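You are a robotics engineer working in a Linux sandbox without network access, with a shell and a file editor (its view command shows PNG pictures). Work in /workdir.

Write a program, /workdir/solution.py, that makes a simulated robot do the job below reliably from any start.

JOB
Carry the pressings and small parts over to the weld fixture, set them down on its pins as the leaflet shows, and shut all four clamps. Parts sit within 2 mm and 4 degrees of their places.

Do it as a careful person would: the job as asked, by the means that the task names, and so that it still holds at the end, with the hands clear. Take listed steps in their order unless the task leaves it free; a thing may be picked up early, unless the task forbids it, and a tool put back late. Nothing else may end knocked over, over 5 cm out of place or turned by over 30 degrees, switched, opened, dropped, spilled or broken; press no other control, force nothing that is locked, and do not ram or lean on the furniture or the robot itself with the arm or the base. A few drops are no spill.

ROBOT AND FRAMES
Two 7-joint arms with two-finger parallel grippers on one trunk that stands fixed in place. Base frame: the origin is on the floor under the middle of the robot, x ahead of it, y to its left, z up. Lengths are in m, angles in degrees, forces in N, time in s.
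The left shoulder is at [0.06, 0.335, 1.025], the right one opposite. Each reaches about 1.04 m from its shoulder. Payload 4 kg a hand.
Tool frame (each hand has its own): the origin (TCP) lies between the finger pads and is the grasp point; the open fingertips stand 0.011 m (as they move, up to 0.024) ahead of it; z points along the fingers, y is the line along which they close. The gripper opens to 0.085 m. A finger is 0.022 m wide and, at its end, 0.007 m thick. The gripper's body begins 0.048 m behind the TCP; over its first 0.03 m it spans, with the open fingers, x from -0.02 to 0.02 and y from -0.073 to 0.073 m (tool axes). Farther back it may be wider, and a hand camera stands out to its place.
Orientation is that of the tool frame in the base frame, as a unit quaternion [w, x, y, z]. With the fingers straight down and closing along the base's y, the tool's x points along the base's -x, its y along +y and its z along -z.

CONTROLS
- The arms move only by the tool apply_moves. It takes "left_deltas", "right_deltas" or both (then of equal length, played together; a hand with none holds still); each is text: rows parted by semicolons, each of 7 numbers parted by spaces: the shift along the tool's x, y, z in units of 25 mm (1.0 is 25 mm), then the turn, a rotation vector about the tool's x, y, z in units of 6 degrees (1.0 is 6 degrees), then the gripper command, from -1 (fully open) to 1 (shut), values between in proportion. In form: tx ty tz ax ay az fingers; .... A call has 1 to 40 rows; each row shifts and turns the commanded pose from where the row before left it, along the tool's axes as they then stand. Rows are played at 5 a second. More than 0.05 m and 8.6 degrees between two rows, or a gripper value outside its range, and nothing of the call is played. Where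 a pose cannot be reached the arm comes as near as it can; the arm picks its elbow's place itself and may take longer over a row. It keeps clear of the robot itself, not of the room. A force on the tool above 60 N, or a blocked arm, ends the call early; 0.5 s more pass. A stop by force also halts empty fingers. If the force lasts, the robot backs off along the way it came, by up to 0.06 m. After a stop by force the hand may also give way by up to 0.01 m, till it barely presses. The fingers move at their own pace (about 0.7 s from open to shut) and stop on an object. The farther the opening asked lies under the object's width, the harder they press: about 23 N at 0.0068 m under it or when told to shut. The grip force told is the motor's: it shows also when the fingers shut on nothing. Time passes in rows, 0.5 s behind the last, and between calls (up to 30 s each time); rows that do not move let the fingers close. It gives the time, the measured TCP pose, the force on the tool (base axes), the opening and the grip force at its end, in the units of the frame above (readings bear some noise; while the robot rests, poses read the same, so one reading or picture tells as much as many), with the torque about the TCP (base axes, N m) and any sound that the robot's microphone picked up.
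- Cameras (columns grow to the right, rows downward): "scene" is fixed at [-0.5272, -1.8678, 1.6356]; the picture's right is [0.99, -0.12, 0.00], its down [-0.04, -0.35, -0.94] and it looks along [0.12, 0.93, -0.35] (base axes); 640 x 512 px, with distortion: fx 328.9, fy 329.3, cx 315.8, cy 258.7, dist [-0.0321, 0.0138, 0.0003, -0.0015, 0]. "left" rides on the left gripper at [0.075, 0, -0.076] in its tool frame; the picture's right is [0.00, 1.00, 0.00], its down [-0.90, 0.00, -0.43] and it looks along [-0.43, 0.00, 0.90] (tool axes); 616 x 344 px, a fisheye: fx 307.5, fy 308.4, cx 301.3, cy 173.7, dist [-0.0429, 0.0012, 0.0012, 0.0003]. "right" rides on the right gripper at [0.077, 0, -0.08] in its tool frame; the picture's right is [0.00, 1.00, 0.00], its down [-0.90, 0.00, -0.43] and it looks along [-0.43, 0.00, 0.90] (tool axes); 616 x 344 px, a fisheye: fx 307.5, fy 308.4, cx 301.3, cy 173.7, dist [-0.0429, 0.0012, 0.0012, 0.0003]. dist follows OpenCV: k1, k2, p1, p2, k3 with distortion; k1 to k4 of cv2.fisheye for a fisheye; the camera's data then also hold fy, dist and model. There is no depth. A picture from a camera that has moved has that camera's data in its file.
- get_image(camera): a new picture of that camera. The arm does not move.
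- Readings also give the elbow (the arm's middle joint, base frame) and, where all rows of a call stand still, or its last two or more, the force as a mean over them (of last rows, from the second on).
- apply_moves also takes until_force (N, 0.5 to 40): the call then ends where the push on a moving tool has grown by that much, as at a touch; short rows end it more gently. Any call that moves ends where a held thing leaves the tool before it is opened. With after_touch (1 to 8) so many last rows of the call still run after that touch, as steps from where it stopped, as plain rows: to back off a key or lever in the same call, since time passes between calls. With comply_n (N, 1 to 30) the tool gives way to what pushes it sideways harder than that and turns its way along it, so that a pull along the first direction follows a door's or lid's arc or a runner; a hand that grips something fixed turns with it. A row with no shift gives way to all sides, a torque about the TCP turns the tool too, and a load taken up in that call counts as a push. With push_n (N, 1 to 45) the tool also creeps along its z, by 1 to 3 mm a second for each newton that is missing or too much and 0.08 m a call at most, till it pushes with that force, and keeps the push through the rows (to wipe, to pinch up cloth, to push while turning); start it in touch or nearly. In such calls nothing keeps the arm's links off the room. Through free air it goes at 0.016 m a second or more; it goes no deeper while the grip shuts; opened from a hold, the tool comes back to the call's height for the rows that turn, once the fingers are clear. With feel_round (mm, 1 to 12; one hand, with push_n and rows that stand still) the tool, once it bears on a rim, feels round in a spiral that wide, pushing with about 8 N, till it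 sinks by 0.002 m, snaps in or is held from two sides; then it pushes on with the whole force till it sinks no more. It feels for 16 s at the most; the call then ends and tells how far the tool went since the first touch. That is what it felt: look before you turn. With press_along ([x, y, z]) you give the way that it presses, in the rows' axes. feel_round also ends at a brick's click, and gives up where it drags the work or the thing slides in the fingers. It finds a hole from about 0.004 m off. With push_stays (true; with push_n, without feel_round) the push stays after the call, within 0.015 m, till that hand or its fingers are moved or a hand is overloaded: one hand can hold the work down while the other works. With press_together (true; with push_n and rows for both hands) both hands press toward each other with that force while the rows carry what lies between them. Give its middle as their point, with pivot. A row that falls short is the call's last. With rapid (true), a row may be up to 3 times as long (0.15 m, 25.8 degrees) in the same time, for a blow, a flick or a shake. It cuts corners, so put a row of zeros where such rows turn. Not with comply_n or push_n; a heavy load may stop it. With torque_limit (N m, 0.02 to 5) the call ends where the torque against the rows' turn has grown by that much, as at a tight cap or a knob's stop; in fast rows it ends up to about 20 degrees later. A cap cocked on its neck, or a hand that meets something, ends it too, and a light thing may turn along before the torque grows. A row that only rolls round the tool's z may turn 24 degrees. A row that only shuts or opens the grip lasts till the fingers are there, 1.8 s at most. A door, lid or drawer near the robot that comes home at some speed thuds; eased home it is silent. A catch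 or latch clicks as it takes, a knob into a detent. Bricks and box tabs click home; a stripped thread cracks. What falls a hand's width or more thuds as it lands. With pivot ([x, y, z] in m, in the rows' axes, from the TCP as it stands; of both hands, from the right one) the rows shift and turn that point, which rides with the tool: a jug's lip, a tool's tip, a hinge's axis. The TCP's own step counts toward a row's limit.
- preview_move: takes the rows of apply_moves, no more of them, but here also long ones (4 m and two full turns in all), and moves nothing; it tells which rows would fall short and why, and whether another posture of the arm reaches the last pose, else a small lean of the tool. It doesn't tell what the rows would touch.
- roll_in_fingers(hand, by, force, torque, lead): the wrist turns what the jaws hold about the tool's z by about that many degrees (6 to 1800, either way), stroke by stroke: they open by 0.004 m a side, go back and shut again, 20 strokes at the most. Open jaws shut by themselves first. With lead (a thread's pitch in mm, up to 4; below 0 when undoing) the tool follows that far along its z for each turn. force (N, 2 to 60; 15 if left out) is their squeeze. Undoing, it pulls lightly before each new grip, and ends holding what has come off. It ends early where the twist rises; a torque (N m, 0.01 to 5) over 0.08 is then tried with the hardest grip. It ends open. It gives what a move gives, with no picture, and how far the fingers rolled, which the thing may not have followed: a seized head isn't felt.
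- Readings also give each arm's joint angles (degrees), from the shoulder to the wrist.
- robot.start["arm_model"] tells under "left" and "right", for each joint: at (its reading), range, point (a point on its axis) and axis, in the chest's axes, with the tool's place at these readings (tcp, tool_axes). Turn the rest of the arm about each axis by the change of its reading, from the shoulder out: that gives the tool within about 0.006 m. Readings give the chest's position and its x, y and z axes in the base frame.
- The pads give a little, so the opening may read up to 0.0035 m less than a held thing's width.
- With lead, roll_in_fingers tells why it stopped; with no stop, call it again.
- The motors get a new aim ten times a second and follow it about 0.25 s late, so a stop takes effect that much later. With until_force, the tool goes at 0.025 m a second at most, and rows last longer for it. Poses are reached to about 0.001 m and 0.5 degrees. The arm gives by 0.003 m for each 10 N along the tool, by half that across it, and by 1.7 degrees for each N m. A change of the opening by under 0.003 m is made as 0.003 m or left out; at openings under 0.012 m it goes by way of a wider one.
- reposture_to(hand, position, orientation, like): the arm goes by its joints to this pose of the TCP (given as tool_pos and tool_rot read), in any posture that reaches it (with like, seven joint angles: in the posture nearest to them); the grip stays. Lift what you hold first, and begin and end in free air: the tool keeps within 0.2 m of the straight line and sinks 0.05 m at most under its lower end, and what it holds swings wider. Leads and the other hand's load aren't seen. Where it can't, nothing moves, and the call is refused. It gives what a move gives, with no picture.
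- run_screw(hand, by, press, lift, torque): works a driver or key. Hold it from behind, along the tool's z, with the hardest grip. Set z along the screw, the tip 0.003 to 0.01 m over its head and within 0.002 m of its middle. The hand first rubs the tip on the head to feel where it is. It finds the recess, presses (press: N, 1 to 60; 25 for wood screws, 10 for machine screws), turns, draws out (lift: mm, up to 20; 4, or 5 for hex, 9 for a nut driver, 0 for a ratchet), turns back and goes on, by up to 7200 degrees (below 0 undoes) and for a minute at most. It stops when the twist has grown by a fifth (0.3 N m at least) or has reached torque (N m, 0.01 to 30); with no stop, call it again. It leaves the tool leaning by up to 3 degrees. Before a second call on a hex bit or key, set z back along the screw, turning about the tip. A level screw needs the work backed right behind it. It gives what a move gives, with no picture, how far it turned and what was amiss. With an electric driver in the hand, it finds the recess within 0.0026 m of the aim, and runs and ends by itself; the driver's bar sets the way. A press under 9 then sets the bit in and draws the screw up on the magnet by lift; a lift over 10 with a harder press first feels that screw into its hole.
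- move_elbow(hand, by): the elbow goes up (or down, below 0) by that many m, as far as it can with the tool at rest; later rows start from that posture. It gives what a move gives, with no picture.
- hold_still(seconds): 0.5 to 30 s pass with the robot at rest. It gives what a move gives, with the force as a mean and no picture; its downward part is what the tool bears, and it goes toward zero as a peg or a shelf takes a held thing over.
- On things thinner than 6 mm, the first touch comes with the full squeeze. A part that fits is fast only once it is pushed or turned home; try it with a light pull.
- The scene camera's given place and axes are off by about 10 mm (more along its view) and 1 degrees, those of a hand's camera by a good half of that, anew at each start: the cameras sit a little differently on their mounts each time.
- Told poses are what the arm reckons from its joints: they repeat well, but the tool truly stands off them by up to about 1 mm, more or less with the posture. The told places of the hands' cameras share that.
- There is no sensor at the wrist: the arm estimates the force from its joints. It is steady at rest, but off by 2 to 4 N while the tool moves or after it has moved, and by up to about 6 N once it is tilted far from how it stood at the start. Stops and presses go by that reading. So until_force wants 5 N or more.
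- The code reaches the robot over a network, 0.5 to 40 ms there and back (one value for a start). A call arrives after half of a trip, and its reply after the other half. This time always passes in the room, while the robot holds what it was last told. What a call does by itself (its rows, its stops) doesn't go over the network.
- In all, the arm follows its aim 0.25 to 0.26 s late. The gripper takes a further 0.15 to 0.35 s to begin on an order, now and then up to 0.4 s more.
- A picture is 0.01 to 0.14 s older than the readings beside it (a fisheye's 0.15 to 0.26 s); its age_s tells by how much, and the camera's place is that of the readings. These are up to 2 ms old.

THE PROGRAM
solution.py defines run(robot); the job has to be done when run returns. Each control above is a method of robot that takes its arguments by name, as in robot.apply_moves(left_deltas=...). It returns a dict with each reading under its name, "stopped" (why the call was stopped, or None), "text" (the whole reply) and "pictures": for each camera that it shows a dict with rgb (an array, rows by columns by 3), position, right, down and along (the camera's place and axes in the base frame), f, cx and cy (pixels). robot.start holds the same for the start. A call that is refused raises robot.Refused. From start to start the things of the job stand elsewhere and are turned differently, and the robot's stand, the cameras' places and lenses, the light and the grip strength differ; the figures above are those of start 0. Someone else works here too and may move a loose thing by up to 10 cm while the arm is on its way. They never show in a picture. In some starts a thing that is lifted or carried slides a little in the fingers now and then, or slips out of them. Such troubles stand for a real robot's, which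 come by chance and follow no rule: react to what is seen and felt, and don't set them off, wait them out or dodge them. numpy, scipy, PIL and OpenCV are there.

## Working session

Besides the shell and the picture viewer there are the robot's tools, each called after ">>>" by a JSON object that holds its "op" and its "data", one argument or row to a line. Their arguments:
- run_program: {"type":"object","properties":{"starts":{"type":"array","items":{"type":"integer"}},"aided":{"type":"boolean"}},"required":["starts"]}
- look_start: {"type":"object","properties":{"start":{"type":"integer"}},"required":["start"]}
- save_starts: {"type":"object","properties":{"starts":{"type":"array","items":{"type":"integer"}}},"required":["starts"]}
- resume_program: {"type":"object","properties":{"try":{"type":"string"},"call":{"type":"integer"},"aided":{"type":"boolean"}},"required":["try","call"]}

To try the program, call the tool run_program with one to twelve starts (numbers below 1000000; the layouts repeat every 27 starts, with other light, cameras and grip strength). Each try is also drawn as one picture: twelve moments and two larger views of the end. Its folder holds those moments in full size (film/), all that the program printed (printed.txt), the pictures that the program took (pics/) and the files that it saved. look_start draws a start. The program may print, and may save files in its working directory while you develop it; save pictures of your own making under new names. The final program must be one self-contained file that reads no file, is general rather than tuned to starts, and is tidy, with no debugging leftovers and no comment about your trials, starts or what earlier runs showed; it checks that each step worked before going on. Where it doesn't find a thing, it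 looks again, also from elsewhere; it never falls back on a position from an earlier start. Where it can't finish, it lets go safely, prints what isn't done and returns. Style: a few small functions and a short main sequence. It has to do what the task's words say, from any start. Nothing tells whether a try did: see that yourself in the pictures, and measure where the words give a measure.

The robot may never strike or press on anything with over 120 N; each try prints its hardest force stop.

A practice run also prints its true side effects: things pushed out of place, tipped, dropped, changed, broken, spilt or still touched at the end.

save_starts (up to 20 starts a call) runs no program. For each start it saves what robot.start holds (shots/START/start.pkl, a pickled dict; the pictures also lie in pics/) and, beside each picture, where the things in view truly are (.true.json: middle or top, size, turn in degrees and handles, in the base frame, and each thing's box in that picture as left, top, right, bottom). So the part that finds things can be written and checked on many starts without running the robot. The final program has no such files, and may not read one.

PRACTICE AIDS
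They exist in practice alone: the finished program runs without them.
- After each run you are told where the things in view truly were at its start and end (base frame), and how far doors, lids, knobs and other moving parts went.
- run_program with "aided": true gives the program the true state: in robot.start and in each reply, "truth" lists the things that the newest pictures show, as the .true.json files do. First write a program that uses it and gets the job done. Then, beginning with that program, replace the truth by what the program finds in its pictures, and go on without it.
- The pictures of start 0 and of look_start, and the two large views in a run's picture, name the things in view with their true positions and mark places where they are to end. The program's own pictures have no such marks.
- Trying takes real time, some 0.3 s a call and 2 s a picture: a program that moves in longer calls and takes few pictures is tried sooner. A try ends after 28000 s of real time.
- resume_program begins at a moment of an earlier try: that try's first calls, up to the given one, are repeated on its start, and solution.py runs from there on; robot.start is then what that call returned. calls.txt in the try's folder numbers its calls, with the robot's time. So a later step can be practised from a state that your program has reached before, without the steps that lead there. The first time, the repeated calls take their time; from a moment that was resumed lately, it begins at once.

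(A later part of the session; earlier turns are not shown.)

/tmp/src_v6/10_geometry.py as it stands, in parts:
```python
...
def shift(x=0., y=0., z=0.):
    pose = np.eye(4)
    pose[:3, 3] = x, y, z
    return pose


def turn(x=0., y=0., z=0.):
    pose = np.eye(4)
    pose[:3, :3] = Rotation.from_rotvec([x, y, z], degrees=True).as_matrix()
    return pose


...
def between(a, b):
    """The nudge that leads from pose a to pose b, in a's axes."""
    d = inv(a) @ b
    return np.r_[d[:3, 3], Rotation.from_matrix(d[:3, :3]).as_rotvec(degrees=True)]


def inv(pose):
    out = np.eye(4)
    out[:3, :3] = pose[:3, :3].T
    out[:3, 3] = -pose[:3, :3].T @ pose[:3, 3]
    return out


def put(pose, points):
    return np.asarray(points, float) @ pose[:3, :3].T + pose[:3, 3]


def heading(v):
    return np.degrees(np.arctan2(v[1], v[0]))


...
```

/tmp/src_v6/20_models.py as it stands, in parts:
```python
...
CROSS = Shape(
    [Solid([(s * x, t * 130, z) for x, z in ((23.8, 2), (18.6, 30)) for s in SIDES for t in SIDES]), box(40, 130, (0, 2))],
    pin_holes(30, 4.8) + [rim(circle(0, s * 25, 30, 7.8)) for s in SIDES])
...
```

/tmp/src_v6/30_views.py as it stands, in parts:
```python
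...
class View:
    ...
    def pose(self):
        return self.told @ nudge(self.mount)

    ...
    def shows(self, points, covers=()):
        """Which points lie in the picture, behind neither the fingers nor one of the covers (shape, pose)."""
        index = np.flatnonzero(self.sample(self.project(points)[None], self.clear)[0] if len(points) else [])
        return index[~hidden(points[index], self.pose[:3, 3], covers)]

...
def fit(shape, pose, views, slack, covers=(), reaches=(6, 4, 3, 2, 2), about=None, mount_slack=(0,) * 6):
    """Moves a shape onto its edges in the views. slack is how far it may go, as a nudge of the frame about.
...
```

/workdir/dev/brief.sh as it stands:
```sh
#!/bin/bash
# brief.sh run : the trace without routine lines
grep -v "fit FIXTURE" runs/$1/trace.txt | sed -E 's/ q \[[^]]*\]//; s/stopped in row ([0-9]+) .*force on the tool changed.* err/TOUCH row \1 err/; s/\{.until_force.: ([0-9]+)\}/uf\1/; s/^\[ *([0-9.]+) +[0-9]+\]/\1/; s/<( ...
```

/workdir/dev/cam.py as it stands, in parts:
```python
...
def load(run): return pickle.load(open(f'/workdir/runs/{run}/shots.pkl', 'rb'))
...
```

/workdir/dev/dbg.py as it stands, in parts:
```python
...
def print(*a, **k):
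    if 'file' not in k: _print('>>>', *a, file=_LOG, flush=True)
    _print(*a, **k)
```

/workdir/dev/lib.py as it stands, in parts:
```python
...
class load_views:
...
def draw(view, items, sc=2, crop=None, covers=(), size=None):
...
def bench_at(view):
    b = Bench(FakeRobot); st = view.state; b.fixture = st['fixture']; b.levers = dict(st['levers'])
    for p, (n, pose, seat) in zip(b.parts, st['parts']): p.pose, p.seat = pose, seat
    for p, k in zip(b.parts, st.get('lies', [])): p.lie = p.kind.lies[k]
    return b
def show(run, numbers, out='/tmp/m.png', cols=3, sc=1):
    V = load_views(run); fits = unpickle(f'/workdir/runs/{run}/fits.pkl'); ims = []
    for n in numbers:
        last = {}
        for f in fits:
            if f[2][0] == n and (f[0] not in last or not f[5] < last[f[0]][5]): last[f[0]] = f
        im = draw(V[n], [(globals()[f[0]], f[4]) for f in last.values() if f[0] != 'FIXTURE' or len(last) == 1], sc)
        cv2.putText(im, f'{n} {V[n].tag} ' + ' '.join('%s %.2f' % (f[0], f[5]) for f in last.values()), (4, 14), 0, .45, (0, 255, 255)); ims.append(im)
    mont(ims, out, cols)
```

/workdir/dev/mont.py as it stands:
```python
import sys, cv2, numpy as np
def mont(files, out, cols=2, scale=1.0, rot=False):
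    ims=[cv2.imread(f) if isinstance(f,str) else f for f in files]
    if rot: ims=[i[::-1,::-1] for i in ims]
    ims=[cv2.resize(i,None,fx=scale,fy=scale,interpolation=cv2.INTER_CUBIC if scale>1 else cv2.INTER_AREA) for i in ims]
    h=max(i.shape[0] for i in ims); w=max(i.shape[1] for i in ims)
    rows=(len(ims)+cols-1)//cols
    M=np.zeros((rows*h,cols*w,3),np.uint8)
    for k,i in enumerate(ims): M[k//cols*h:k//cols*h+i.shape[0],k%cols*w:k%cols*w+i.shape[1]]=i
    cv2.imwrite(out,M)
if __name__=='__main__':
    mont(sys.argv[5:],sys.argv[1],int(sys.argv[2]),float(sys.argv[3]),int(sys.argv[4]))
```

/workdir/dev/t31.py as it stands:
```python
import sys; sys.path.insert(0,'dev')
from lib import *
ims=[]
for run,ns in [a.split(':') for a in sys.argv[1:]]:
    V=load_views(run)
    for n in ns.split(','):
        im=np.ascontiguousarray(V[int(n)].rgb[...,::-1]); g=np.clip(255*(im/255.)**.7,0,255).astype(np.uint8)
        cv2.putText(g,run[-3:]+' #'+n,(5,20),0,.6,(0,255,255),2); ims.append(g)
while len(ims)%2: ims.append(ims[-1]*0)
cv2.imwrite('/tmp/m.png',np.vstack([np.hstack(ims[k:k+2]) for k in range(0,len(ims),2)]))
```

```bash
cd /workdir; grep -n "look.*lower<install" runs/027_start204/trace.txt | cut -c1-100 | sed -n 8,12p; grep -n "look.*lower<install" runs/025_start182/trace.txt | cut -c1-100 | sed -n 8,12p;  grep -n "PLAN CROSS" -A16 runs/027_start204/trace.txt | cut -c1-240 | head -18; python3 dev/t31.py 027_start198:38,39 027_start208:38,39
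```

```text
194:[212.8  446] look #35 left lower<install 
231:[254.7  509] look #39 right lower<install 
244:[257.6  519] look #40 right lower<install 
258:[263.8  538] look #41 right lower<install 
272:[269.7  557] look #42 right lower<install 
246:[330.2  633] look #42 left lower<install 
251:[332.1  642] look #43 left lower<install 
292:[376.6  716] look #47 right lower<install 
302:[379.2  723] look #48 right lower<install 
315:[381.9  730] look #49 right lower<install 
212:[222.9  463] PLAN CROSS [  -0.7 -386.3   24.3] yaw 89.8 tilt 0.0 cost 6.4 right w 44 tilt 10 twist 7 68 to [ 0.  0. 44.] yaw 0.0 tilt 0.0 out [0. 0. 0.] [0. 0. 0.]
213-[232.9  472]   move sweep<park 42   err [-1.8 -0.7  1.3 -0.2 -0.1 -0. ] F [-0.5  0.6 -0.4] w 30.9 at [-433.  560.  319.] q [-29 -15  12 120   4  55  -2] 
214-[234.6  474]   reposture left park<use True [-52 -14  -5 119  -4  55   7]
215-[237.0  476]   reposture right unpark<use True [ 0 17  1 88  0 65  1]
216-[239.2  479]   move sweep<close_in 8   err [-0.6 -0.   0.9  0.2 -0.1  0.2] F [-1.1  1.  -0.3] w 85.3 at [  -1. -386.  205.] q [-7 45  1 58 -3 67  8] 
217-[239.2  482] look #37 right close_in<carry 
218-[239.2  482]     fit CROSS refit<measure q 0.48 moved [ 0.1 -0.2  0.   0.   0.  -0.2] [  -0.9 -386.4   24.3] yaw -90.3 tilt 0.0 
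219-[239.2  483]     fit CROSS refit<measure q 0.49 moved [ 0.1 -4.2  0.   0.   0.  -0.2] [  -0.9 -386.4   24.3] yaw -90.3 tilt 0.0 
220-[239.2  483]     fit CROSS refit<measure q 0.49 moved [ 0.1  3.8  0.   0.   0.  -0.2] [  -0.9 -386.4   24.3] yaw -90.3 tilt 0.0 
221-[239.2  483]     fit CROSS refit<measure q 0.47 moved [ 4.1 -0.2  0.   0.   0.  -0.2] [  -0.9 -386.4   24.3] yaw -90.3 tilt 0.0 
222-[239.2  483]     fit CROSS refit<measure q 0.49 moved [-3.9 -0.2  0.   0.   0.  -0.2] [  -0.9 -386.4   24.3] yaw -90.4 tilt 0.0 
223-[241.7  484]   move close_in<carry 4   err [ 0.9 -0.2  0.   0.2 -0.   0. ] F [-1.1  0.7  0.1] w 60.5 at [   0. -386.  105.] q [-7 50  1 66 -3 53  9] 
224-[241.7  487] look #38 right close_in<carry 
225-[241.7  487]     fit CROSS refit<measure q 0.62 moved [-0.3  0.2  0.   0.   0.  -0.1] [  -0.7 -386.2   24.3] yaw -90.4 tilt 0.0 
226-[241.7  487]   skim -1,-386:66 -1,-362:66 -1,-338:98 -1,-314:114 -1,-290:122 -1,-266:169 -1,-242:169 -1,-218:169 -1,-194:169 -1,-170:169 -1,-146:169 -0,-122:168 -0,-97:168 -0,-73:168 -0,-49:168 -0,-24:168 0,0:168
227-[245.7  490]   move pick_up<carry 10 {'until_force': 10}  err [-0.9  0.1  0.5 -0.3 -0.1 -0.2] F [-0.4  1.2  0.2] w 60.5 at [  -1. -386.   59.] q [-6 54  1 69 -3 48  9] 
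228-[247.3  493]   move grip<pick_up 1   err [-0.7 -0.   0.1 -0.2 -0.1 -0.2] F [-0.9  0.6  1.5] w 43.5 at [  -1. -386.   60.] q [-6 54  1 69 -3 48  9] 
--
```

View /tmp/m.png

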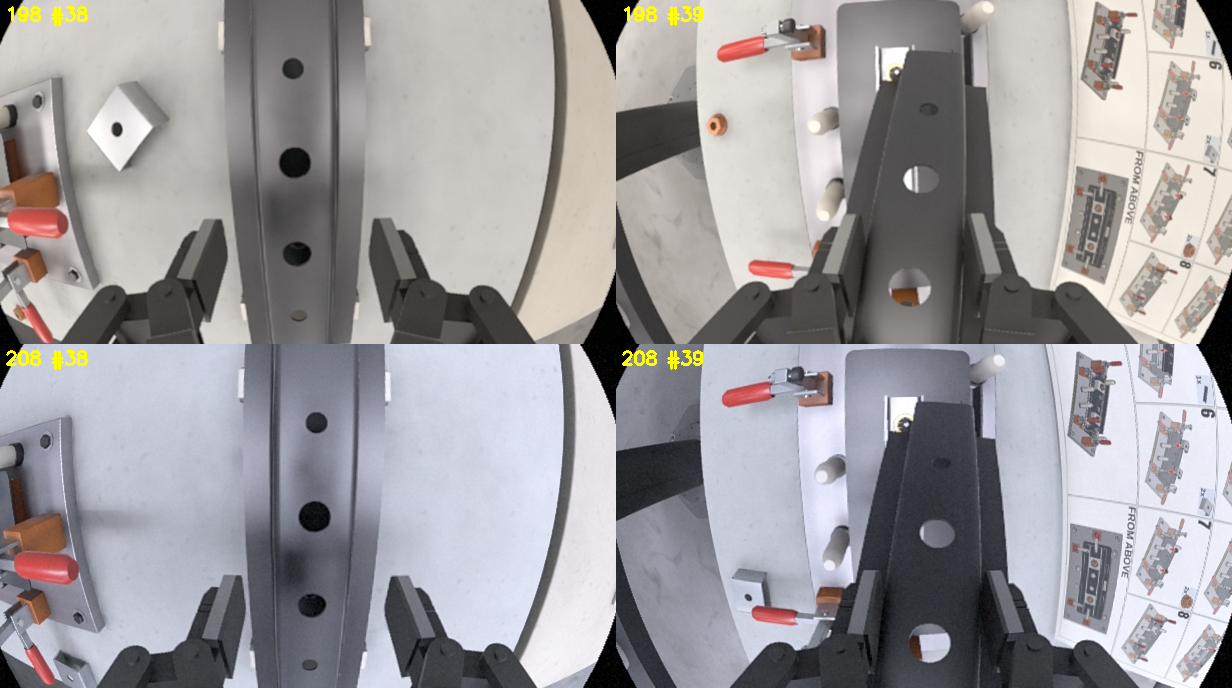

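```bash
cd /workdir; for r in 025_start173 025_start181 025_start182 026_start191 027_start204; do echo == $r; awk '/PLAN CROSS/{n++} n==1' runs/$r/trace.txt | grep -E "sweep<carry|in hand|lever right end|FAIL|grip<pick|move pick_up" | head -9 | cut -c1-200; done; grep -c "CLAMP.*-> 95" runs/02[4-7]*/trace.txt | grep -v ":0"; grep -n "" runs/027_start204/calls.txt | awk -F'[ ]+' '$0 ~ /24[5-9]\.|25[0-5]\./' | cut -c1-160 | head
```

```text
== 025_start173
[359.9  687]   move pick_up<carry 10 {'until_force': 10}  err [-0.9  0.4  0.4 -0.3 -0.1  0.1] F [0.5 1.2 2. ] w 60.0 at [  -1. -385.   58.] q [-7 54  1 69 -2 48  8] 
[361.5  689]   move grip<pick_up 1   err [-0.9  0.3  0.2 -0.3 -0.1  0.1] F [0.6 1.6 2. ] w 43.5 at [  -1. -385.   58.] q [-7 54  1 69 -2 48  8] 
[363.9  693]   move pick_up<carry 9 {'until_force': 20}  err [ 0.2  0.3  0.4 -0.3 -0.1  0.1] F [-0.4  0.2 -5.9] w 43.5 at [   0. -385.  103.] q [-6 51  1 66 -2 53  8] 
[368.3  699]   move sweep<carry 19   err [ 0.3  2.5  3.3 -0.1 -0.4  0.4] F [-0.9  0.2 -3.8] w 43.2 at [  0.   1. 202.] q [ 19  63 -18  24   9  87  64] 
[368.3  704]   in hand [  2.7   0.5 166.3] yaw -0.5 tilt 4.0 slid [-0.  0.  0. -0. -0. -0.]
[370.9  711]   in hand [ -1.1  -2.  109.6] yaw 0.0 tilt 1.0 slid [ 0.  0.  0. -0. -0. -0.]
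[381.2  730]   lever right end False 95.0
[413.8  767]   move pick_up<carry 10 {'until_force': 10}  err [-0.7  0.4  0.  -0.  -0.3 -0.1] F [-0.9  0.1 -0.3] w 64.0 at [-190.  478.   29.] q [-23  41  -4 107  -8  25  50] 
[415.6  768]   move grip<pick_up 1   err [-0.3  0.2 -0.  -0.1 -0.3 -0.1] F [-1.7  0.2 -0.8] w 49.5 at [-189.  478.   29.] q [-23  42  -4 106  -8  25  50] 
== 025_start181
[253.8  539]   move pick_up<carry 10 {'until_force': 10}  err [0.  0.6 0.5 0.1 0.3 0.2] F [-1.   0.5  0. ] w 60.4 at [   2. -385.   58.] q [-7 54  1 69 -3 47  9] 
[255.6  543]   move grip<pick_up 1   err [0.2 0.2 0.4 0.1 0.3 0.2] F [-1.1  0.8 -0.5] w 43.6 at [   2. -385.   58.] q [-7 54  1 69 -3 47  9] 
[257.9  546]   move pick_up<carry 9 {'until_force': 20}  err [0.4 0.3 0.1 0.1 0.3 0.2] F [-1.6  1.1 -5.6] w 43.6 at [   3. -385.  104.] q [-7 50  1 67 -3 53  9] 
[262.8  552]   move sweep<carry 21   err [-0.2  1.   0.  -0.2  0.1  0.5] F [ 0.   0.4 -4.7] w 42.8 at [ -1.  -0. 205.] q [ 18  62 -18  26   9  86  63] 
[262.8  555]   in hand [  1.9  -1.2 166.1] yaw 0.0 tilt 4.7 slid [ 0.6 -1.2 -3.3 -2.4  0.  -0. ]
[264.9  561]   in hand [  1.1  -0.9 109.6] yaw 0.3 tilt 1.2 slid [ 0.3 -0.7 -3.3 -2.2  0.  -0. ]
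[274.4  578]   lever right end False 95.0
[299.9  619]   move pick_up<carry 10 {'until_force': 10}  err [ 0.4  0.2 -0.7 -0.2 -0.2  0.3] F [ 0.1 -0.2 -0.6] w 64.4 at [ 87. 276.  30.] q [ 10  72   8  33  -2  68 -37] 
[301.5  622]   move grip<pick_up 1   err [ 0.3  0.  -0.4 -0.2 -0.3  0.2] F [ 0.3 -0.2 -0.6] w 49.6 at [ 87. 277.  30.] q [ 10  72   8  33  -2  68 -37] 
== 025_start182
[367.8  700]   move pick_up<carry 10 {'until_force': 10}  err [ 0.   0.1 -0.2  0.  -0.  -0.2] F [-0.6  0.  -0.3] w 59.9 at [   3. -384.   60.] q [-7 54  1 69 -2 48  9] 
[369.6  702]   move grip<pick_up 1   err [-0.1  0.3 -0.   0.  -0.   0.1] F [ 0.1 -0.6 -0.3] w 43.5 at [   3. -384.   60.] q [-7 54  1 69 -2 48  8] 
[371.9  705]   move pick_up<carry 9 {'until_force': 20}  err [-0.2 -0.1  0.4  0.  -0.   0.1] F [-0.8  0.4 -4.8] w 43.5 at [   3. -384.  105.] q [-7 50  1 66 -2 53  8] 
[376.6  713]   move sweep<carry 21   err [-1.2  0.8  0.7 -0.1  0.2  0.2] F [-0.2 -0.1 -5.7] w 42.9 at [ -2.  -1. 205.] q [ 18  62 -19  26   9  86  63] 
[376.6  717]   in hand [  0.3  -5.2 167.7] yaw -0.2 tilt 17.4 slid [  0.3  -4.8  -2.5 -17.    0.    0. ]
[379.2  723]   in hand [  0.4   3.6 115.3] yaw 0.6 tilt 16.9 slid [-0. -0. -0.  0. -0.  0.]
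[381.9  730]   in hand [  0.9  -7.3 110.3] yaw 0.7 tilt 17.1 slid [  0.2  -6.4  -1.1 -17.5   0.    0. ]
[388.8  740]   move lower<install 14 {'until_force': 10} FAIL stopped in row 14 (right hand): the force on the tool changed by as much as was asked; the err [ 0.6  0.5 -4.9 -0.3 -0.4  0.2] F [ 0.6 -1.
[394.5  748]   lever right end False 95.0
== 026_start191
[349.4  616]   move pick_up<carry 10 {'until_force': 10}  err [-0.7 -0.1 -0.   0.  -0.2 -0. ] F [ 1.9  2.9 -0.6] w 60.5 at [  -1. -386.   59.] q [-7 54  1 68 -3 48  9] 
[351.0  618]   move grip<pick_up 1   err [-1.  -0.2 -0.6  0.  -0.2 -0. ] F [ 2.5  1.2 -1.8] w 43.2 at [  -1. -386.   60.] q [-7 54  1 68 -3 48  9] 
[353.3  622]   move pick_up<carry 9 {'until_force': 20}  err [ 0.3 -0.2  0.3  0.  -0.2 -0. ] F [ 1.2  2.7 -6.4] w 43.2 at [   0. -386.  104.] q [-7 51  1 66 -2 54  9] 
[358.1  629]   move sweep<carry 19   err [-0.1 -0.1  2.5  0.3 -0.4  0.2] F [ 1.   2.2 -5.6] w 42.9 at [ -2.   0. 203.] q [ 19  62 -18  24   9  87  64] 
[358.1  633]   in hand [  0.1  -1.4 163.2] yaw -0.2 tilt 10.2 slid [-0.4 -1.6 -4.6 -9.2  0.   0. ]
[360.7  639]   in hand [  0.1   1.3 115.5] yaw 0.5 tilt 9.2 slid [ 0.  0.  0. -0. -0. -0.]
[363.0  645]   in hand [ -0.5  -1.8 107.3] yaw -0.5 tilt 1.2 slid [-0.4 -0.4 -3.3 -0.9  0.  -0. ]
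[373.5  666]   lever right end False 95.0
[398.5  699]   move pick_up<carry 10 {'until_force': 10}  err [ 0.5 -0.3 -0.1 -0.3 -0.   0.4] F [-0.5 -1.1  0.5] w 55.0 at [ 96. 503.  39.] q [-18  66  -6  47  -6  50  34] 
== 027_start204
[245.7  490]   move pick_up<carry 10 {'until_force': 10}  err [-0.9  0.1  0.5 -0.3 -0.1 -0.2] F [-0.4  1.2  0.2] w 60.5 at [  -1. -386.   59.] q [-6 54  1 69 -3 48  9] 
[247.3  493]   move grip<pick_up 1   err [-0.7 -0.   0.1 -0.2 -0.1 -0.2] F [-0.9  0.6  1.5] w 43.5 at [  -1. -386.   60.] q [-6 54  1 69 -3 48  9] 
[249.6  496]   move pick_up<carry 9 {'until_force': 20}  err [-0.2 -0.1  0.1 -0.2 -0.1 -0.2] F [ 0.5  0.7 -5.9] w 43.2 at [  -1. -386.  105.] q [-6 50  1 66 -3 53  9] 
[254.7  504]   move sweep<carry 19   err [ 0.6 -1.   0.9  0.  -0.3 -0.1] F [-0.8 -0.1 -6.1] w 43.2 at [ -3.   1. 205.] q [ 19  62 -18  26   9  86  64] 
[254.7  509]   in hand [ -1.    0.4 169.4] yaw 0.1 tilt 4.0 slid [ 0. -0.  0. -0. -0. -0.]
[257.6  519]   in hand [ -0.4  -2.1 110.5] yaw -0.4 tilt 0.7 slid [-0. -0. -0. -0. -0.  0.]
[261.7  529]   move lower<install 15 {'until_force': 10} FAIL stopped in row 12 (right hand): the force on the tool changed by as much as was asked; the err [  4.2   0.5 -32.2  -0.5  -0.2  -0.3] F [-0
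[263.8  538]   in hand [  0.2  -1.2 110.4] yaw -0.4 tilt 0.7 slid [-0.  0.  0. -0.  0.  0.]
[267.8  547]   move lower<install 15 {'until_force': 10} FAIL stopped in row 12 (right hand): the force on the tool changed by as much as was asked; the err [  4.5   0.1 -32.6  -0.6  -0.3  -0. ] F [-1
runs/027_start204/trace.txt:1
150:150 245.7 s apply_moves
151:151 247.3 s apply_moves
152:152 249.6 s apply_moves
153:153 254.7 s apply_moves
154:154 255.7 s hold_still
155:155 255.7 s get_image
```

```bash
cd /workdir; for r in runs/02[0-7]*; do [ -f $r/trace.txt ] && awk -v r=${r#runs/} '/ PLAN /{p=$0; sub(/.*PLAN /,"",p); split(p,a," "); n=a[1]} /left the tool/{w=$0; sub(/.*move /,"",w); split(w,b," "); at=$0; sub(/.* at /,"",at); sub(/ q .*/,"",at); print r, n, b[1], at}' $r/trace.txt; done | awk '{print}' | tee /tmp/slips.txt | awk '{c[$2" "$3]++} END{for(k in c) print c[k],k}' | sort -k2; grep -E "CROSS|FLOOR|CHANNEL" /tmp/slips.txt
```

```text
7 BRACKET pick_up<carry
7 BRACKET sweep<carry
1 BRACKET1 sweep<carry
1 CHANNEL sweep<carry
2 CROSS lower<install
2 FLOOR climb<put_back
2 FLOOR sweep<carry
5 NUT pick_up<carry
7 NUT sweep<carry
1 NUT2 sweep<carry
5 TUBE sweep<carry
020_start135 FLOOR sweep<carry [ 56.   9. 208.]
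024_start162 FLOOR sweep<carry [ -1. 389. 172.]
025_start182 CHANNEL sweep<carry [-113. -176.  184.]
026_start191 FLOOR climb<put_back [ 59.  12. 159.]
027_start198 CROSS lower<install [ -8.   3. 136.]
027_start206 FLOOR climb<put_back [ 60.   8. 166.]
027_start208 CROSS lower<install [ -8.   4. 138.]
```

```bash
cd /workdir; python3 dev/story.py runs/027_start201; tail -5 runs/027_start201/trace.txt | cut -c1-200; grep -n "left the tool" -B16 -A3 runs/027_start201/trace.txt | cut -c1-330 | tail -24
```

```text
== runs/027_start201

[929.2 1663]   move climb<inspect 4   err [-0.9 -0.2 -0.4  0.1 -0.   0.2] F [ 1.3 -1.7  1.7] w 85.1 at [ 32. 427. 184.] q [  7  38  20 108  25 -22 -32] 
[929.2 1665] SOUGHT weld nut False
>>> Stopped (a weld nut was not found). Not done: weld nut, left front clamp, right front clamp, left end clamp, right end clamp.
[936.3 1675]   move sweep<park 21   err [-0.8  0.7  0.2 -0.2  0.3  0.2] F [1.3 0.2 1.4] w 85.1 at [-436.  557.  319.] q [-86 -17 -28 119 -16  57  22] 
[938.5 1678]   reposture left park<use True [-54 -15  -6 119  -4  55   8]
160-[200.8  406]   move climb<put_back 5   err [-1.  -0.2 -0.1 -0.  -0.2 -0.1] F [ 0.   2.1 -1.2] w 0.0 at [-158.  294.  210.] q [47 52 -8 50  9 51 -5] 
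161-[200.8  406] SEEK crush tube
162-[211.7  420]   move sweep<park 49   err [ 0.8 -0.2  0.2  0.4 -0.1 -0.1] F [ 1.6  2.1 -1.2] w 0.0 at [-431. -522.  320.] q [-20 -16  18 120   7  56  -6] 
--
468-[536.3 1044]     fit FIXTURE fixture_in<see_lever q 0.68 moved [-0.5 -0.3 -0.3 -0.   0.1 -0. ] [-0.5 -0.3 -0.3] yaw -0.0 tilt 0.2 
469-[536.3 1044]   lever left end True 95.0
470-[536.3 1044]     fit FIXTURE fixture_in<see_lever q 0.68 moved [-0.5 -0.3 -0.3 -0.   0.1 -0. ] [-0.5 -0.3 -0.3] yaw -0.0 tilt 0.2 
471-[536.3 1044]   lever right end False 95.0
472-[536.3 1044]     fit NUT refit<let_go q 0.76 moved [-0.3  0.2  0.6  0.  -0.  -0.2] [-0.4 70.1 76.3] yaw -0.3 tilt 0.1 
473-[536.3 1044] PLAN NUT [-180.9  -30.    -0.6] yaw 5.0 tilt 0.0 cost 0.7 right w 19 tilt 20 twist 5 11 to [  0. -70.  76.] yaw -0.0 tilt 0.0 out [0. 0. 0.] [0. 0. 0.]
474-[538.7 1047]   move sweep<close_in 7   err [-0.3 -0.9 -0.2 -0.4  0.3 -0. ] F [-0.5  1.2  0.1] w 85.1 at [-184.  -31.  201.] q [  5  30 -37  98  29  40 -20] 
475-[538.7 1050] look #74 right close_in<carry 
476-[538.7 1050]     fit NUT refit<measure q 0.86 moved [-0.8 -0.7  0.   0.   0.   1.4] [-181.6  -30.8   -0.6] yaw 6.4 tilt 0.0 
477-[541.4 1052]   move close_in<carry 5   err [-0.4 -0.7 -0.   0.2 -0.2  0.1] F [-0.4  1.5 -1.9] w 34.3 at [-185.  -32.   76.] q [ 12  40 -26 106  41  21 -29] 
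478-[541.4 1055] look #75 right close_in<carry 
479-[541.4 1055]     fit NUT refit<measure q 0.82 moved [ 0.7  0.2  0.   0.   0.  -2. ] [-180.9  -30.5   -0.6] yaw 4.4 tilt 0.0 
480-[541.4 1055]   skim -181,-31:41 -155,-36:49 -129,-42:73 -103,-47:105 -78,-53:105 -52,-59:113 -26,-64:121 0,-70:121
481-[545.3 1058]   move pick_up<carry 10 {'until_force': 10}  err [ 0.6 -0.2 -0.3  0.1  0.1 -0. ] F [-0.4  1.7  0.1] w 34.3 at [-183.  -32.   31.] q [ 19  44 -16 107  44  13 -36] 
482-[546.4 1060]   move grip<pick_up 1   err [ 0.6 -0.2 -0.3  0.1  0.1 -0. ] F [-0.5  1.6 -0.2] w 19.1 at [-183.  -32.   31.] q [ 19  44 -16 107  44  13 -36] 
483-[548.7 1064]   move pick_up<carry 9 {'until_force': 20}  err [ 0.  -0.4  0.   0.1  0.1 -0. ] F [-0.4  1.4 -0.3] w 19.1 at [-184.  -32.   76.] q [ 14  40 -23 106  40  20 -31] 
484:[550.6 1067]   move sweep<carry 10  FAIL stopped in row 7 (right hand): the held thing left the tool; the commanded pose is now the err [-69.  -61.6  -8.4   0.8  -0.1  -2. ] F [-1.2  2.2 -0.2] w 0.0 at [-92. -52. 137.] q [  3  43 -34  87  34  39 -17] 
485-[551.7 1069]   move climb<put_back 3   err [-0.6  0.1  0.   0.  -0.  -0.1] F [-0.7  1.1 -0.5] w 0.0 at [-92. -52. 201.] q [  2  39 -38  82  30  47 -13] 
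486-[551.7 1069] SEEK weld nut
487-[554.2 1072]   move sweep<look_at 9   err [ 0.2  0.3 -0.2  0.2  0.1  0. ] F [ 0.4  1.6 -0.7] w 85.1 at [-156.  -36.  188.] q [ 43  31  -1  99  50  41 -95] 
```

```bash
cd /workdir; cat runs/027_start201/printed.txt | tail -20; ls runs/027_start201/film; grep -E "look #|match |SOUND" runs/027_start201/trace.txt | awk '/look #76/{f=1} f' | cut -c1-120 | head -90 | awk '/look/{printf "%s ", $(NF-2); next} {print}' | cut -c1-200
```

```text
Stopped (a weld nut was not found). Not done: weld nut, left front clamp, right front clamp, left end clamp, right end clamp.
00_0s.png
01_33s.png
02_70s.png
03_114s.png
04_165s.png
05_209s.png
06_296s.png
07_375s.png
08_517s.png
09_638s.png
10_838s.png
11_939s.png
#76 #77 [559.4 1094]   match search<seek NUT2 0.38 [-83.5  87.9  53.8] yaw 162.6 tilt 0.0
#78 #79 #80 #81 #82 #83 #84 #85 #86 #87 #88 #89 #90 #91 #92 #93 #94 #95 #96 #97 #98 #99 #100 #101 [761.9 1421]   match search<seek NUT2 0.34 [201.6 504.5  -0.6] yaw 8.7 tilt 0.0
#102 #103 #104 #105 #106 #107 #108 #109 #110 #111 #112 #113 [869.0 1583]   match search<seek NUT2 0.34 [ 97.  433.5  15.3] yaw -88.1 tilt 0.0
#114 #115 #116 
```

```bash
cd /workdir; python3 dev/t31.py 027_start201:75,76,77,78
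```

```text
(no output)
```

View /tmp/m.png

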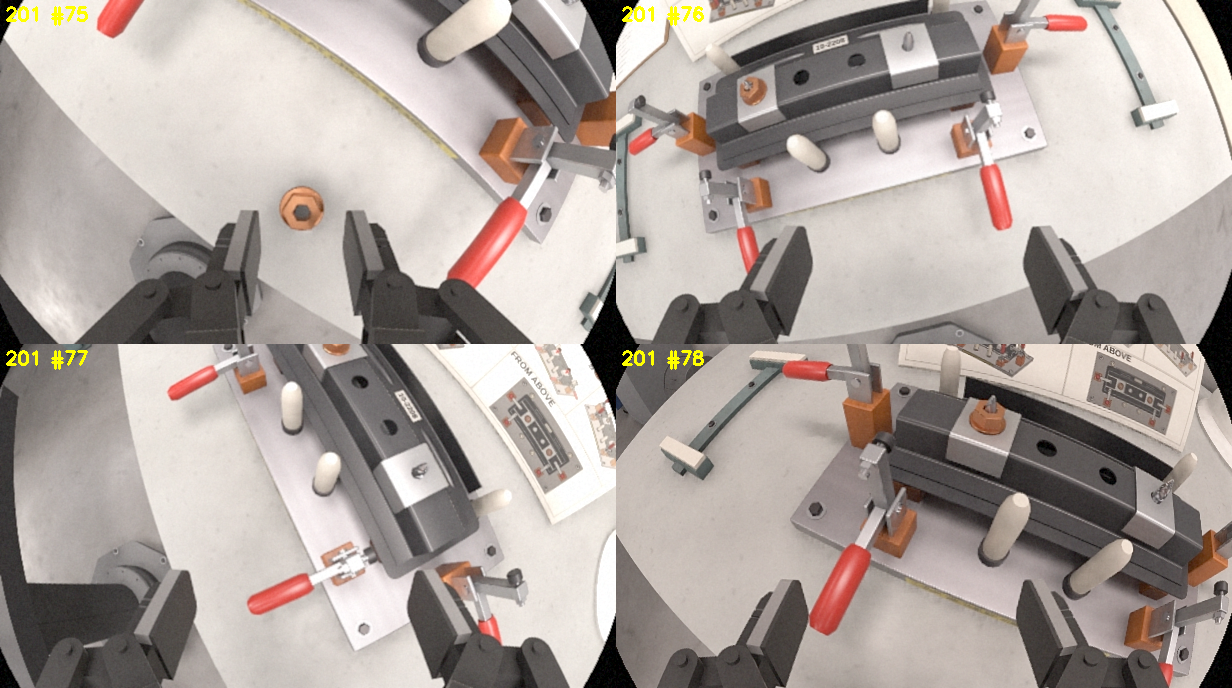

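```bash
cd /workdir; python3 - <<'EOF'
import sys; sys.path.insert(0,'dev')
from lib import *
V=load_views('027_start201'); b=bench_at(V[100]); F=b.fixture
ims=[]
for n in range(76,117):
    v=V[n]; c=put(inv(F),v.pose[:3,3])
    tgt=put(F,(-20,-50,20))
    if len(v.shows(tgt[None])):
        el=np.degrees(np.arctan2(c[2]-20,np.hypot(c[0]+20,c[1]+50)))
        print(n,c.round(),round(el))
        if el<50:
            im=draw(v,[],sc=1.5,crop=(tgt,100)); cv2.putText(im,str(n),(5,20),0,.6,(0,255,255),2); ims.append(im)
while len(ims)%5: ims.append(ims[-1]*0)
cv2.imwrite('/tmp/m.png',np.vstack([np.hstack(ims[k:k+5]) for k in range(0,min(len(ims),15),5)]))
EOF
```

```text
76 [-142.  -38.  294.] 66
77 [-116.  -99.  294.] 69
78 [-160.   49.  218.] 49
80 [-161.  121.  218.] 42
81 [ -10. -189.  258.] 60
82 [ 32. -76. 251.] 76
83 [  15. -108.  248.] 73
86 [ 64. 229. 300.] 44
87 [-127.  217.  300.] 44
88 [-134.    0.  301.] 66
89 [-130. -219.  299.] 54
90 [  57. -228.  301.] 55
91 [  49. -447.  300.] 35
92 [-131. -427.  299.] 35
96 [-174.  192.  295.] 44
97 [-146.  -55.  294.] 65
99 [  24. -275.  294.] 50
100 [   2. -481.  293.] 32
106 [  8. 480. 295.] 27
107 [ 27. 271. 295.] 40
109 [-184.   15.  297.] 57
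110 [-175. -186.  293.] 53
```

View /tmp/m.png

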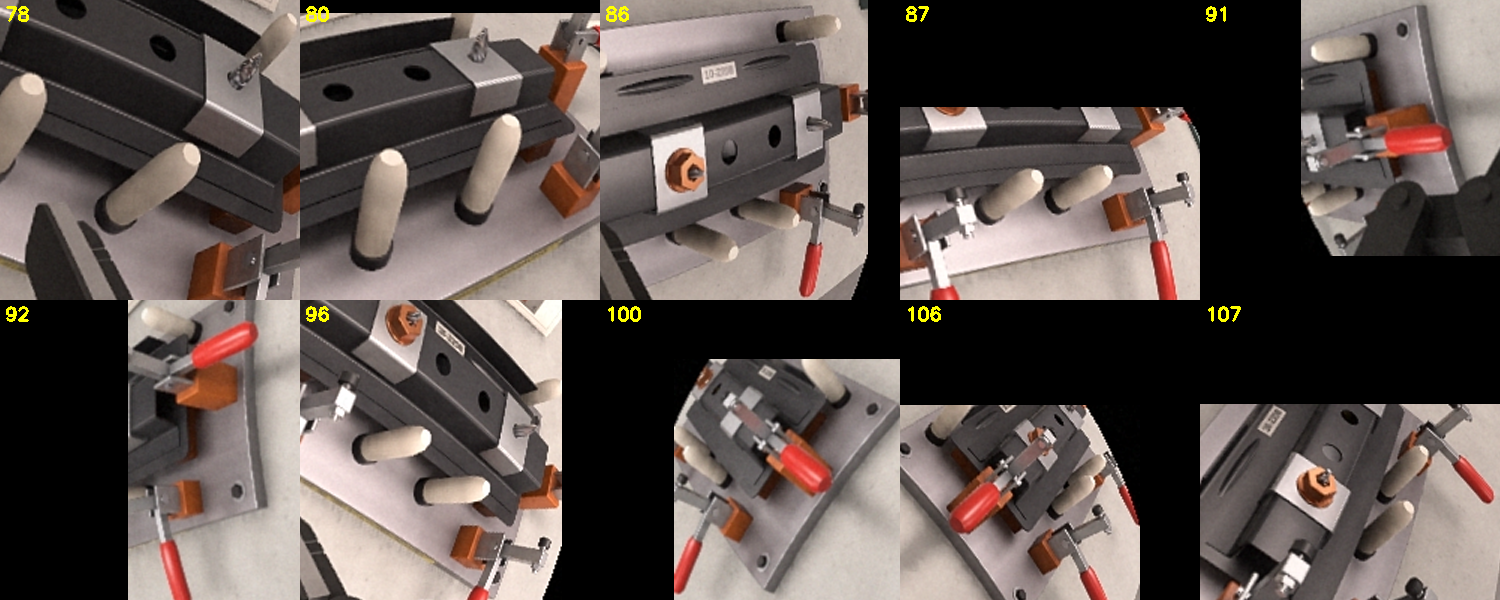

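```bash
cd /workdir; cat > dev/t32.py <<'EOF'
import sys,re; sys.path.insert(0,'dev')
from lib import *
import pickle
def cases(run):
    out=[]
    for name,who,ns,a,b,q in unpickle_fits(run):
        if name=='CROSS' and who=='held': out.append((ns[0],a))
    return out
def unpickle_fits(run):
    out=[]
    with open(f'runs/{run}/fits.pkl','rb') as f:
        while True:
            try: out.append(pickle.load(f))
            except EOFError: return out
ims=[]
for run in sys.argv[1:]:
    V=load_views(run)
    for n,nom in cases(run)[:3]:
        v=V[n]; hold=inv(nom)@v.tool
        grasp=nom@shift(*put(hold,(0,0,15)))@turn(z=heading(hold[:3,1])-90)
        res=[]
        for sag in (0,4,8):
            for pitch in range(-48,49,8):
                guess=grasp@shift(z=-sag)@turn(0,pitch)@inv(grasp)@nom
                pose,q=fit(CROSS,guess,[v],(.5,.4,.7,0,.5,0),reaches=(9,6,4,3,2),about=grasp)
                res.append((round(q,2),sag,pitch,between(nom,pose).round(1),pose))
        res.sort(key=lambda r:-np.nan_to_num(r[0]))
        print(run,n,*[r[:4] for r in res[:3]])
        im=draw(v,[(CROSS,res[0][4])],sc=1); im=im[:,150:470].copy(); cv2.putText(im,f'{run[-3:]} #{n} {res[0][0]}',(5,20),0,.6,(0,255,255),2); ims.append(im)
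while len(ims)%5: ims.append(ims[-1]*0)
cv2.imwrite('/tmp/m.png',np.vstack([np.hstack(ims[k:k+5]) for k in range(0,len(ims),5)]))
EOF
python3 dev/t32.py 025_start173 025_start182 026_start191 027_start198 027_start208 027_start204
```

```text
025_start173 48 (0.6, 8, -24, array([ -0.5,  -5.5,  -2.3, -21. ,   0. ,   0. ])) (0.58, 4, -24, array([ -0.5,  -5.5,  -1.4, -21.6,   0. ,   0. ])) (0.42, 0, -24, array([ -0.4,  -5.5,   1. , -22.9,   0. ,   0. ]))
025_start173 49 (0.49, 8, -24, array([ -0.4,  -6.7,  -3.7, -23.2,   0. ,   0. ])) (0.41, 0, -24, array([  0. ,  -8. ,   2.5, -24.1,   0. ,   0. ])) (0.39, 4, -16, array([ -0.4,  -5.9,  -5.1, -17.2,   0. ,   0. ]))
025_start182 47 (0.78, 4, -16, array([  0.2,  -4.5,  -4.3, -15.8,   0. ,   0. ])) (0.77, 8, -16, array([  0.2,  -4.7,  -5.4, -15.3,   0. ,   0. ])) (0.59, 0, -16, array([  0.3,  -4.8,  -2.5, -17. ,   0. ,   0. ]))
025_start182 48 (0.56, 8, -24, array([  0.3,  -6.1,  -3.1, -21.8,   0. ,   0. ])) (0.56, 8, -16, array([  0.5,  -5.5,  -6.6, -17.1,   0. ,   0. ])) (0.55, 4, -24, array([  0.2,  -6.2,  -1.1, -22.6,   0. ,   0. ]))
025_start182 49 (0.68, 8, -24, array([  0.2,  -6.3,  -4.9, -22.1,   0. ,   0. ])) (0.53, 8, -16, array([  0.1,  -5.9,  -7. , -16.1,   0. ,   0. ])) (0.5, 0, -24, array([ -0.3,  -6.6,   1.5, -23.2,   0. ,   0. ]))
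026_start191 49 (0.52, 4, -8, array([-0.5, -1.7, -5.8, -8.8,  0. ,  0. ])) (0.51, 8, -8, array([-0.6, -1.9, -6.7, -8.5,  0. ,  0. ])) (0.46, 0, -8, array([-0.4, -1.6, -4.6, -9.2,  0. ,  0. ]))
026_start191 50 (0.48, 4, -8, array([-0.1, -1.6, -5.8, -9. ,  0. , -0. ])) (0.45, 8, -8, array([-0.1, -1.4, -7.1, -8.2,  0. , -0. ])) (0.39, 0, -8, array([-0. , -1.9, -4.5, -9.8,  0. , -0. ]))
026_start191 51 (0.39, 4, -8, array([ 0.2, -2.2, -5.1, -8.6,  0. ,  0. ])) (0.39, 8, -16, array([ -0.2,  -3.1,  -4.2, -13.8,   0. ,  -0. ])) (0.36, 8, -8, array([ 0. , -2.3, -6.8, -8.3,  0. ,  0. ]))
027_start198 39 (0.17, 4, -8, array([-0.5, -2.9, -3.7, -8.2,  0. , -0. ])) (0.15, 0, -8, array([-0.2, -3.5,  0.8, -8.1,  0. , -0. ])) (0.15, 4, 0, array([-0.8, -0.1, -4.9, -0.2, -0. ,  0. ]))
027_start208 39 (0.22, 8, -32, array([  0.4, -10.4,  -3.1, -31.6,   0. ,  -0. ])) (0.21, 0, 48, array([ 0.2, 16.5,  5. , 48.2, -0. ,  0. ])) (0.2, 4, -32, array([  0.8, -11. ,   1.2, -32. ,   0. ,  -0. ]))
027_start204 39 (0.63, 8, -32, array([ -0.3,  -7.7,  -3.1, -29.4,   0. ,   0. ])) (0.44, 4, -32, array([ -0.2,  -7.5,  -1.1, -29.9,   0. ,   0. ])) (0.37, 8, -24, array([ -0.5,  -7.8,  -6.2, -24.8,   0. ,   0. ]))
027_start204 40 (0.64, 8, -32, array([  0. ,  -7.4,  -2.5, -29.2,   0. ,   0. ])) (0.42, 8, -24, array([ -0.2,  -7.7,  -6. , -24.5,   0. ,   0. ])) (0.37, 4, -32, array([  0.3,  -7.4,  -0. , -30.4,   0. ,  -0. ]))
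027_start204 41 (0.5, 8, -24, array([  0. ,  -7.1,  -4.8, -24.4,   0. ,  -0. ])) (0.44, 4, -24, array([  0.1,  -7.3,  -2.6, -25.3,   0. ,  -0. ])) (0.44, 8, -32, array([  0.1,  -7. ,  -0.7, -28.3,   0. ,   0. ]))
```

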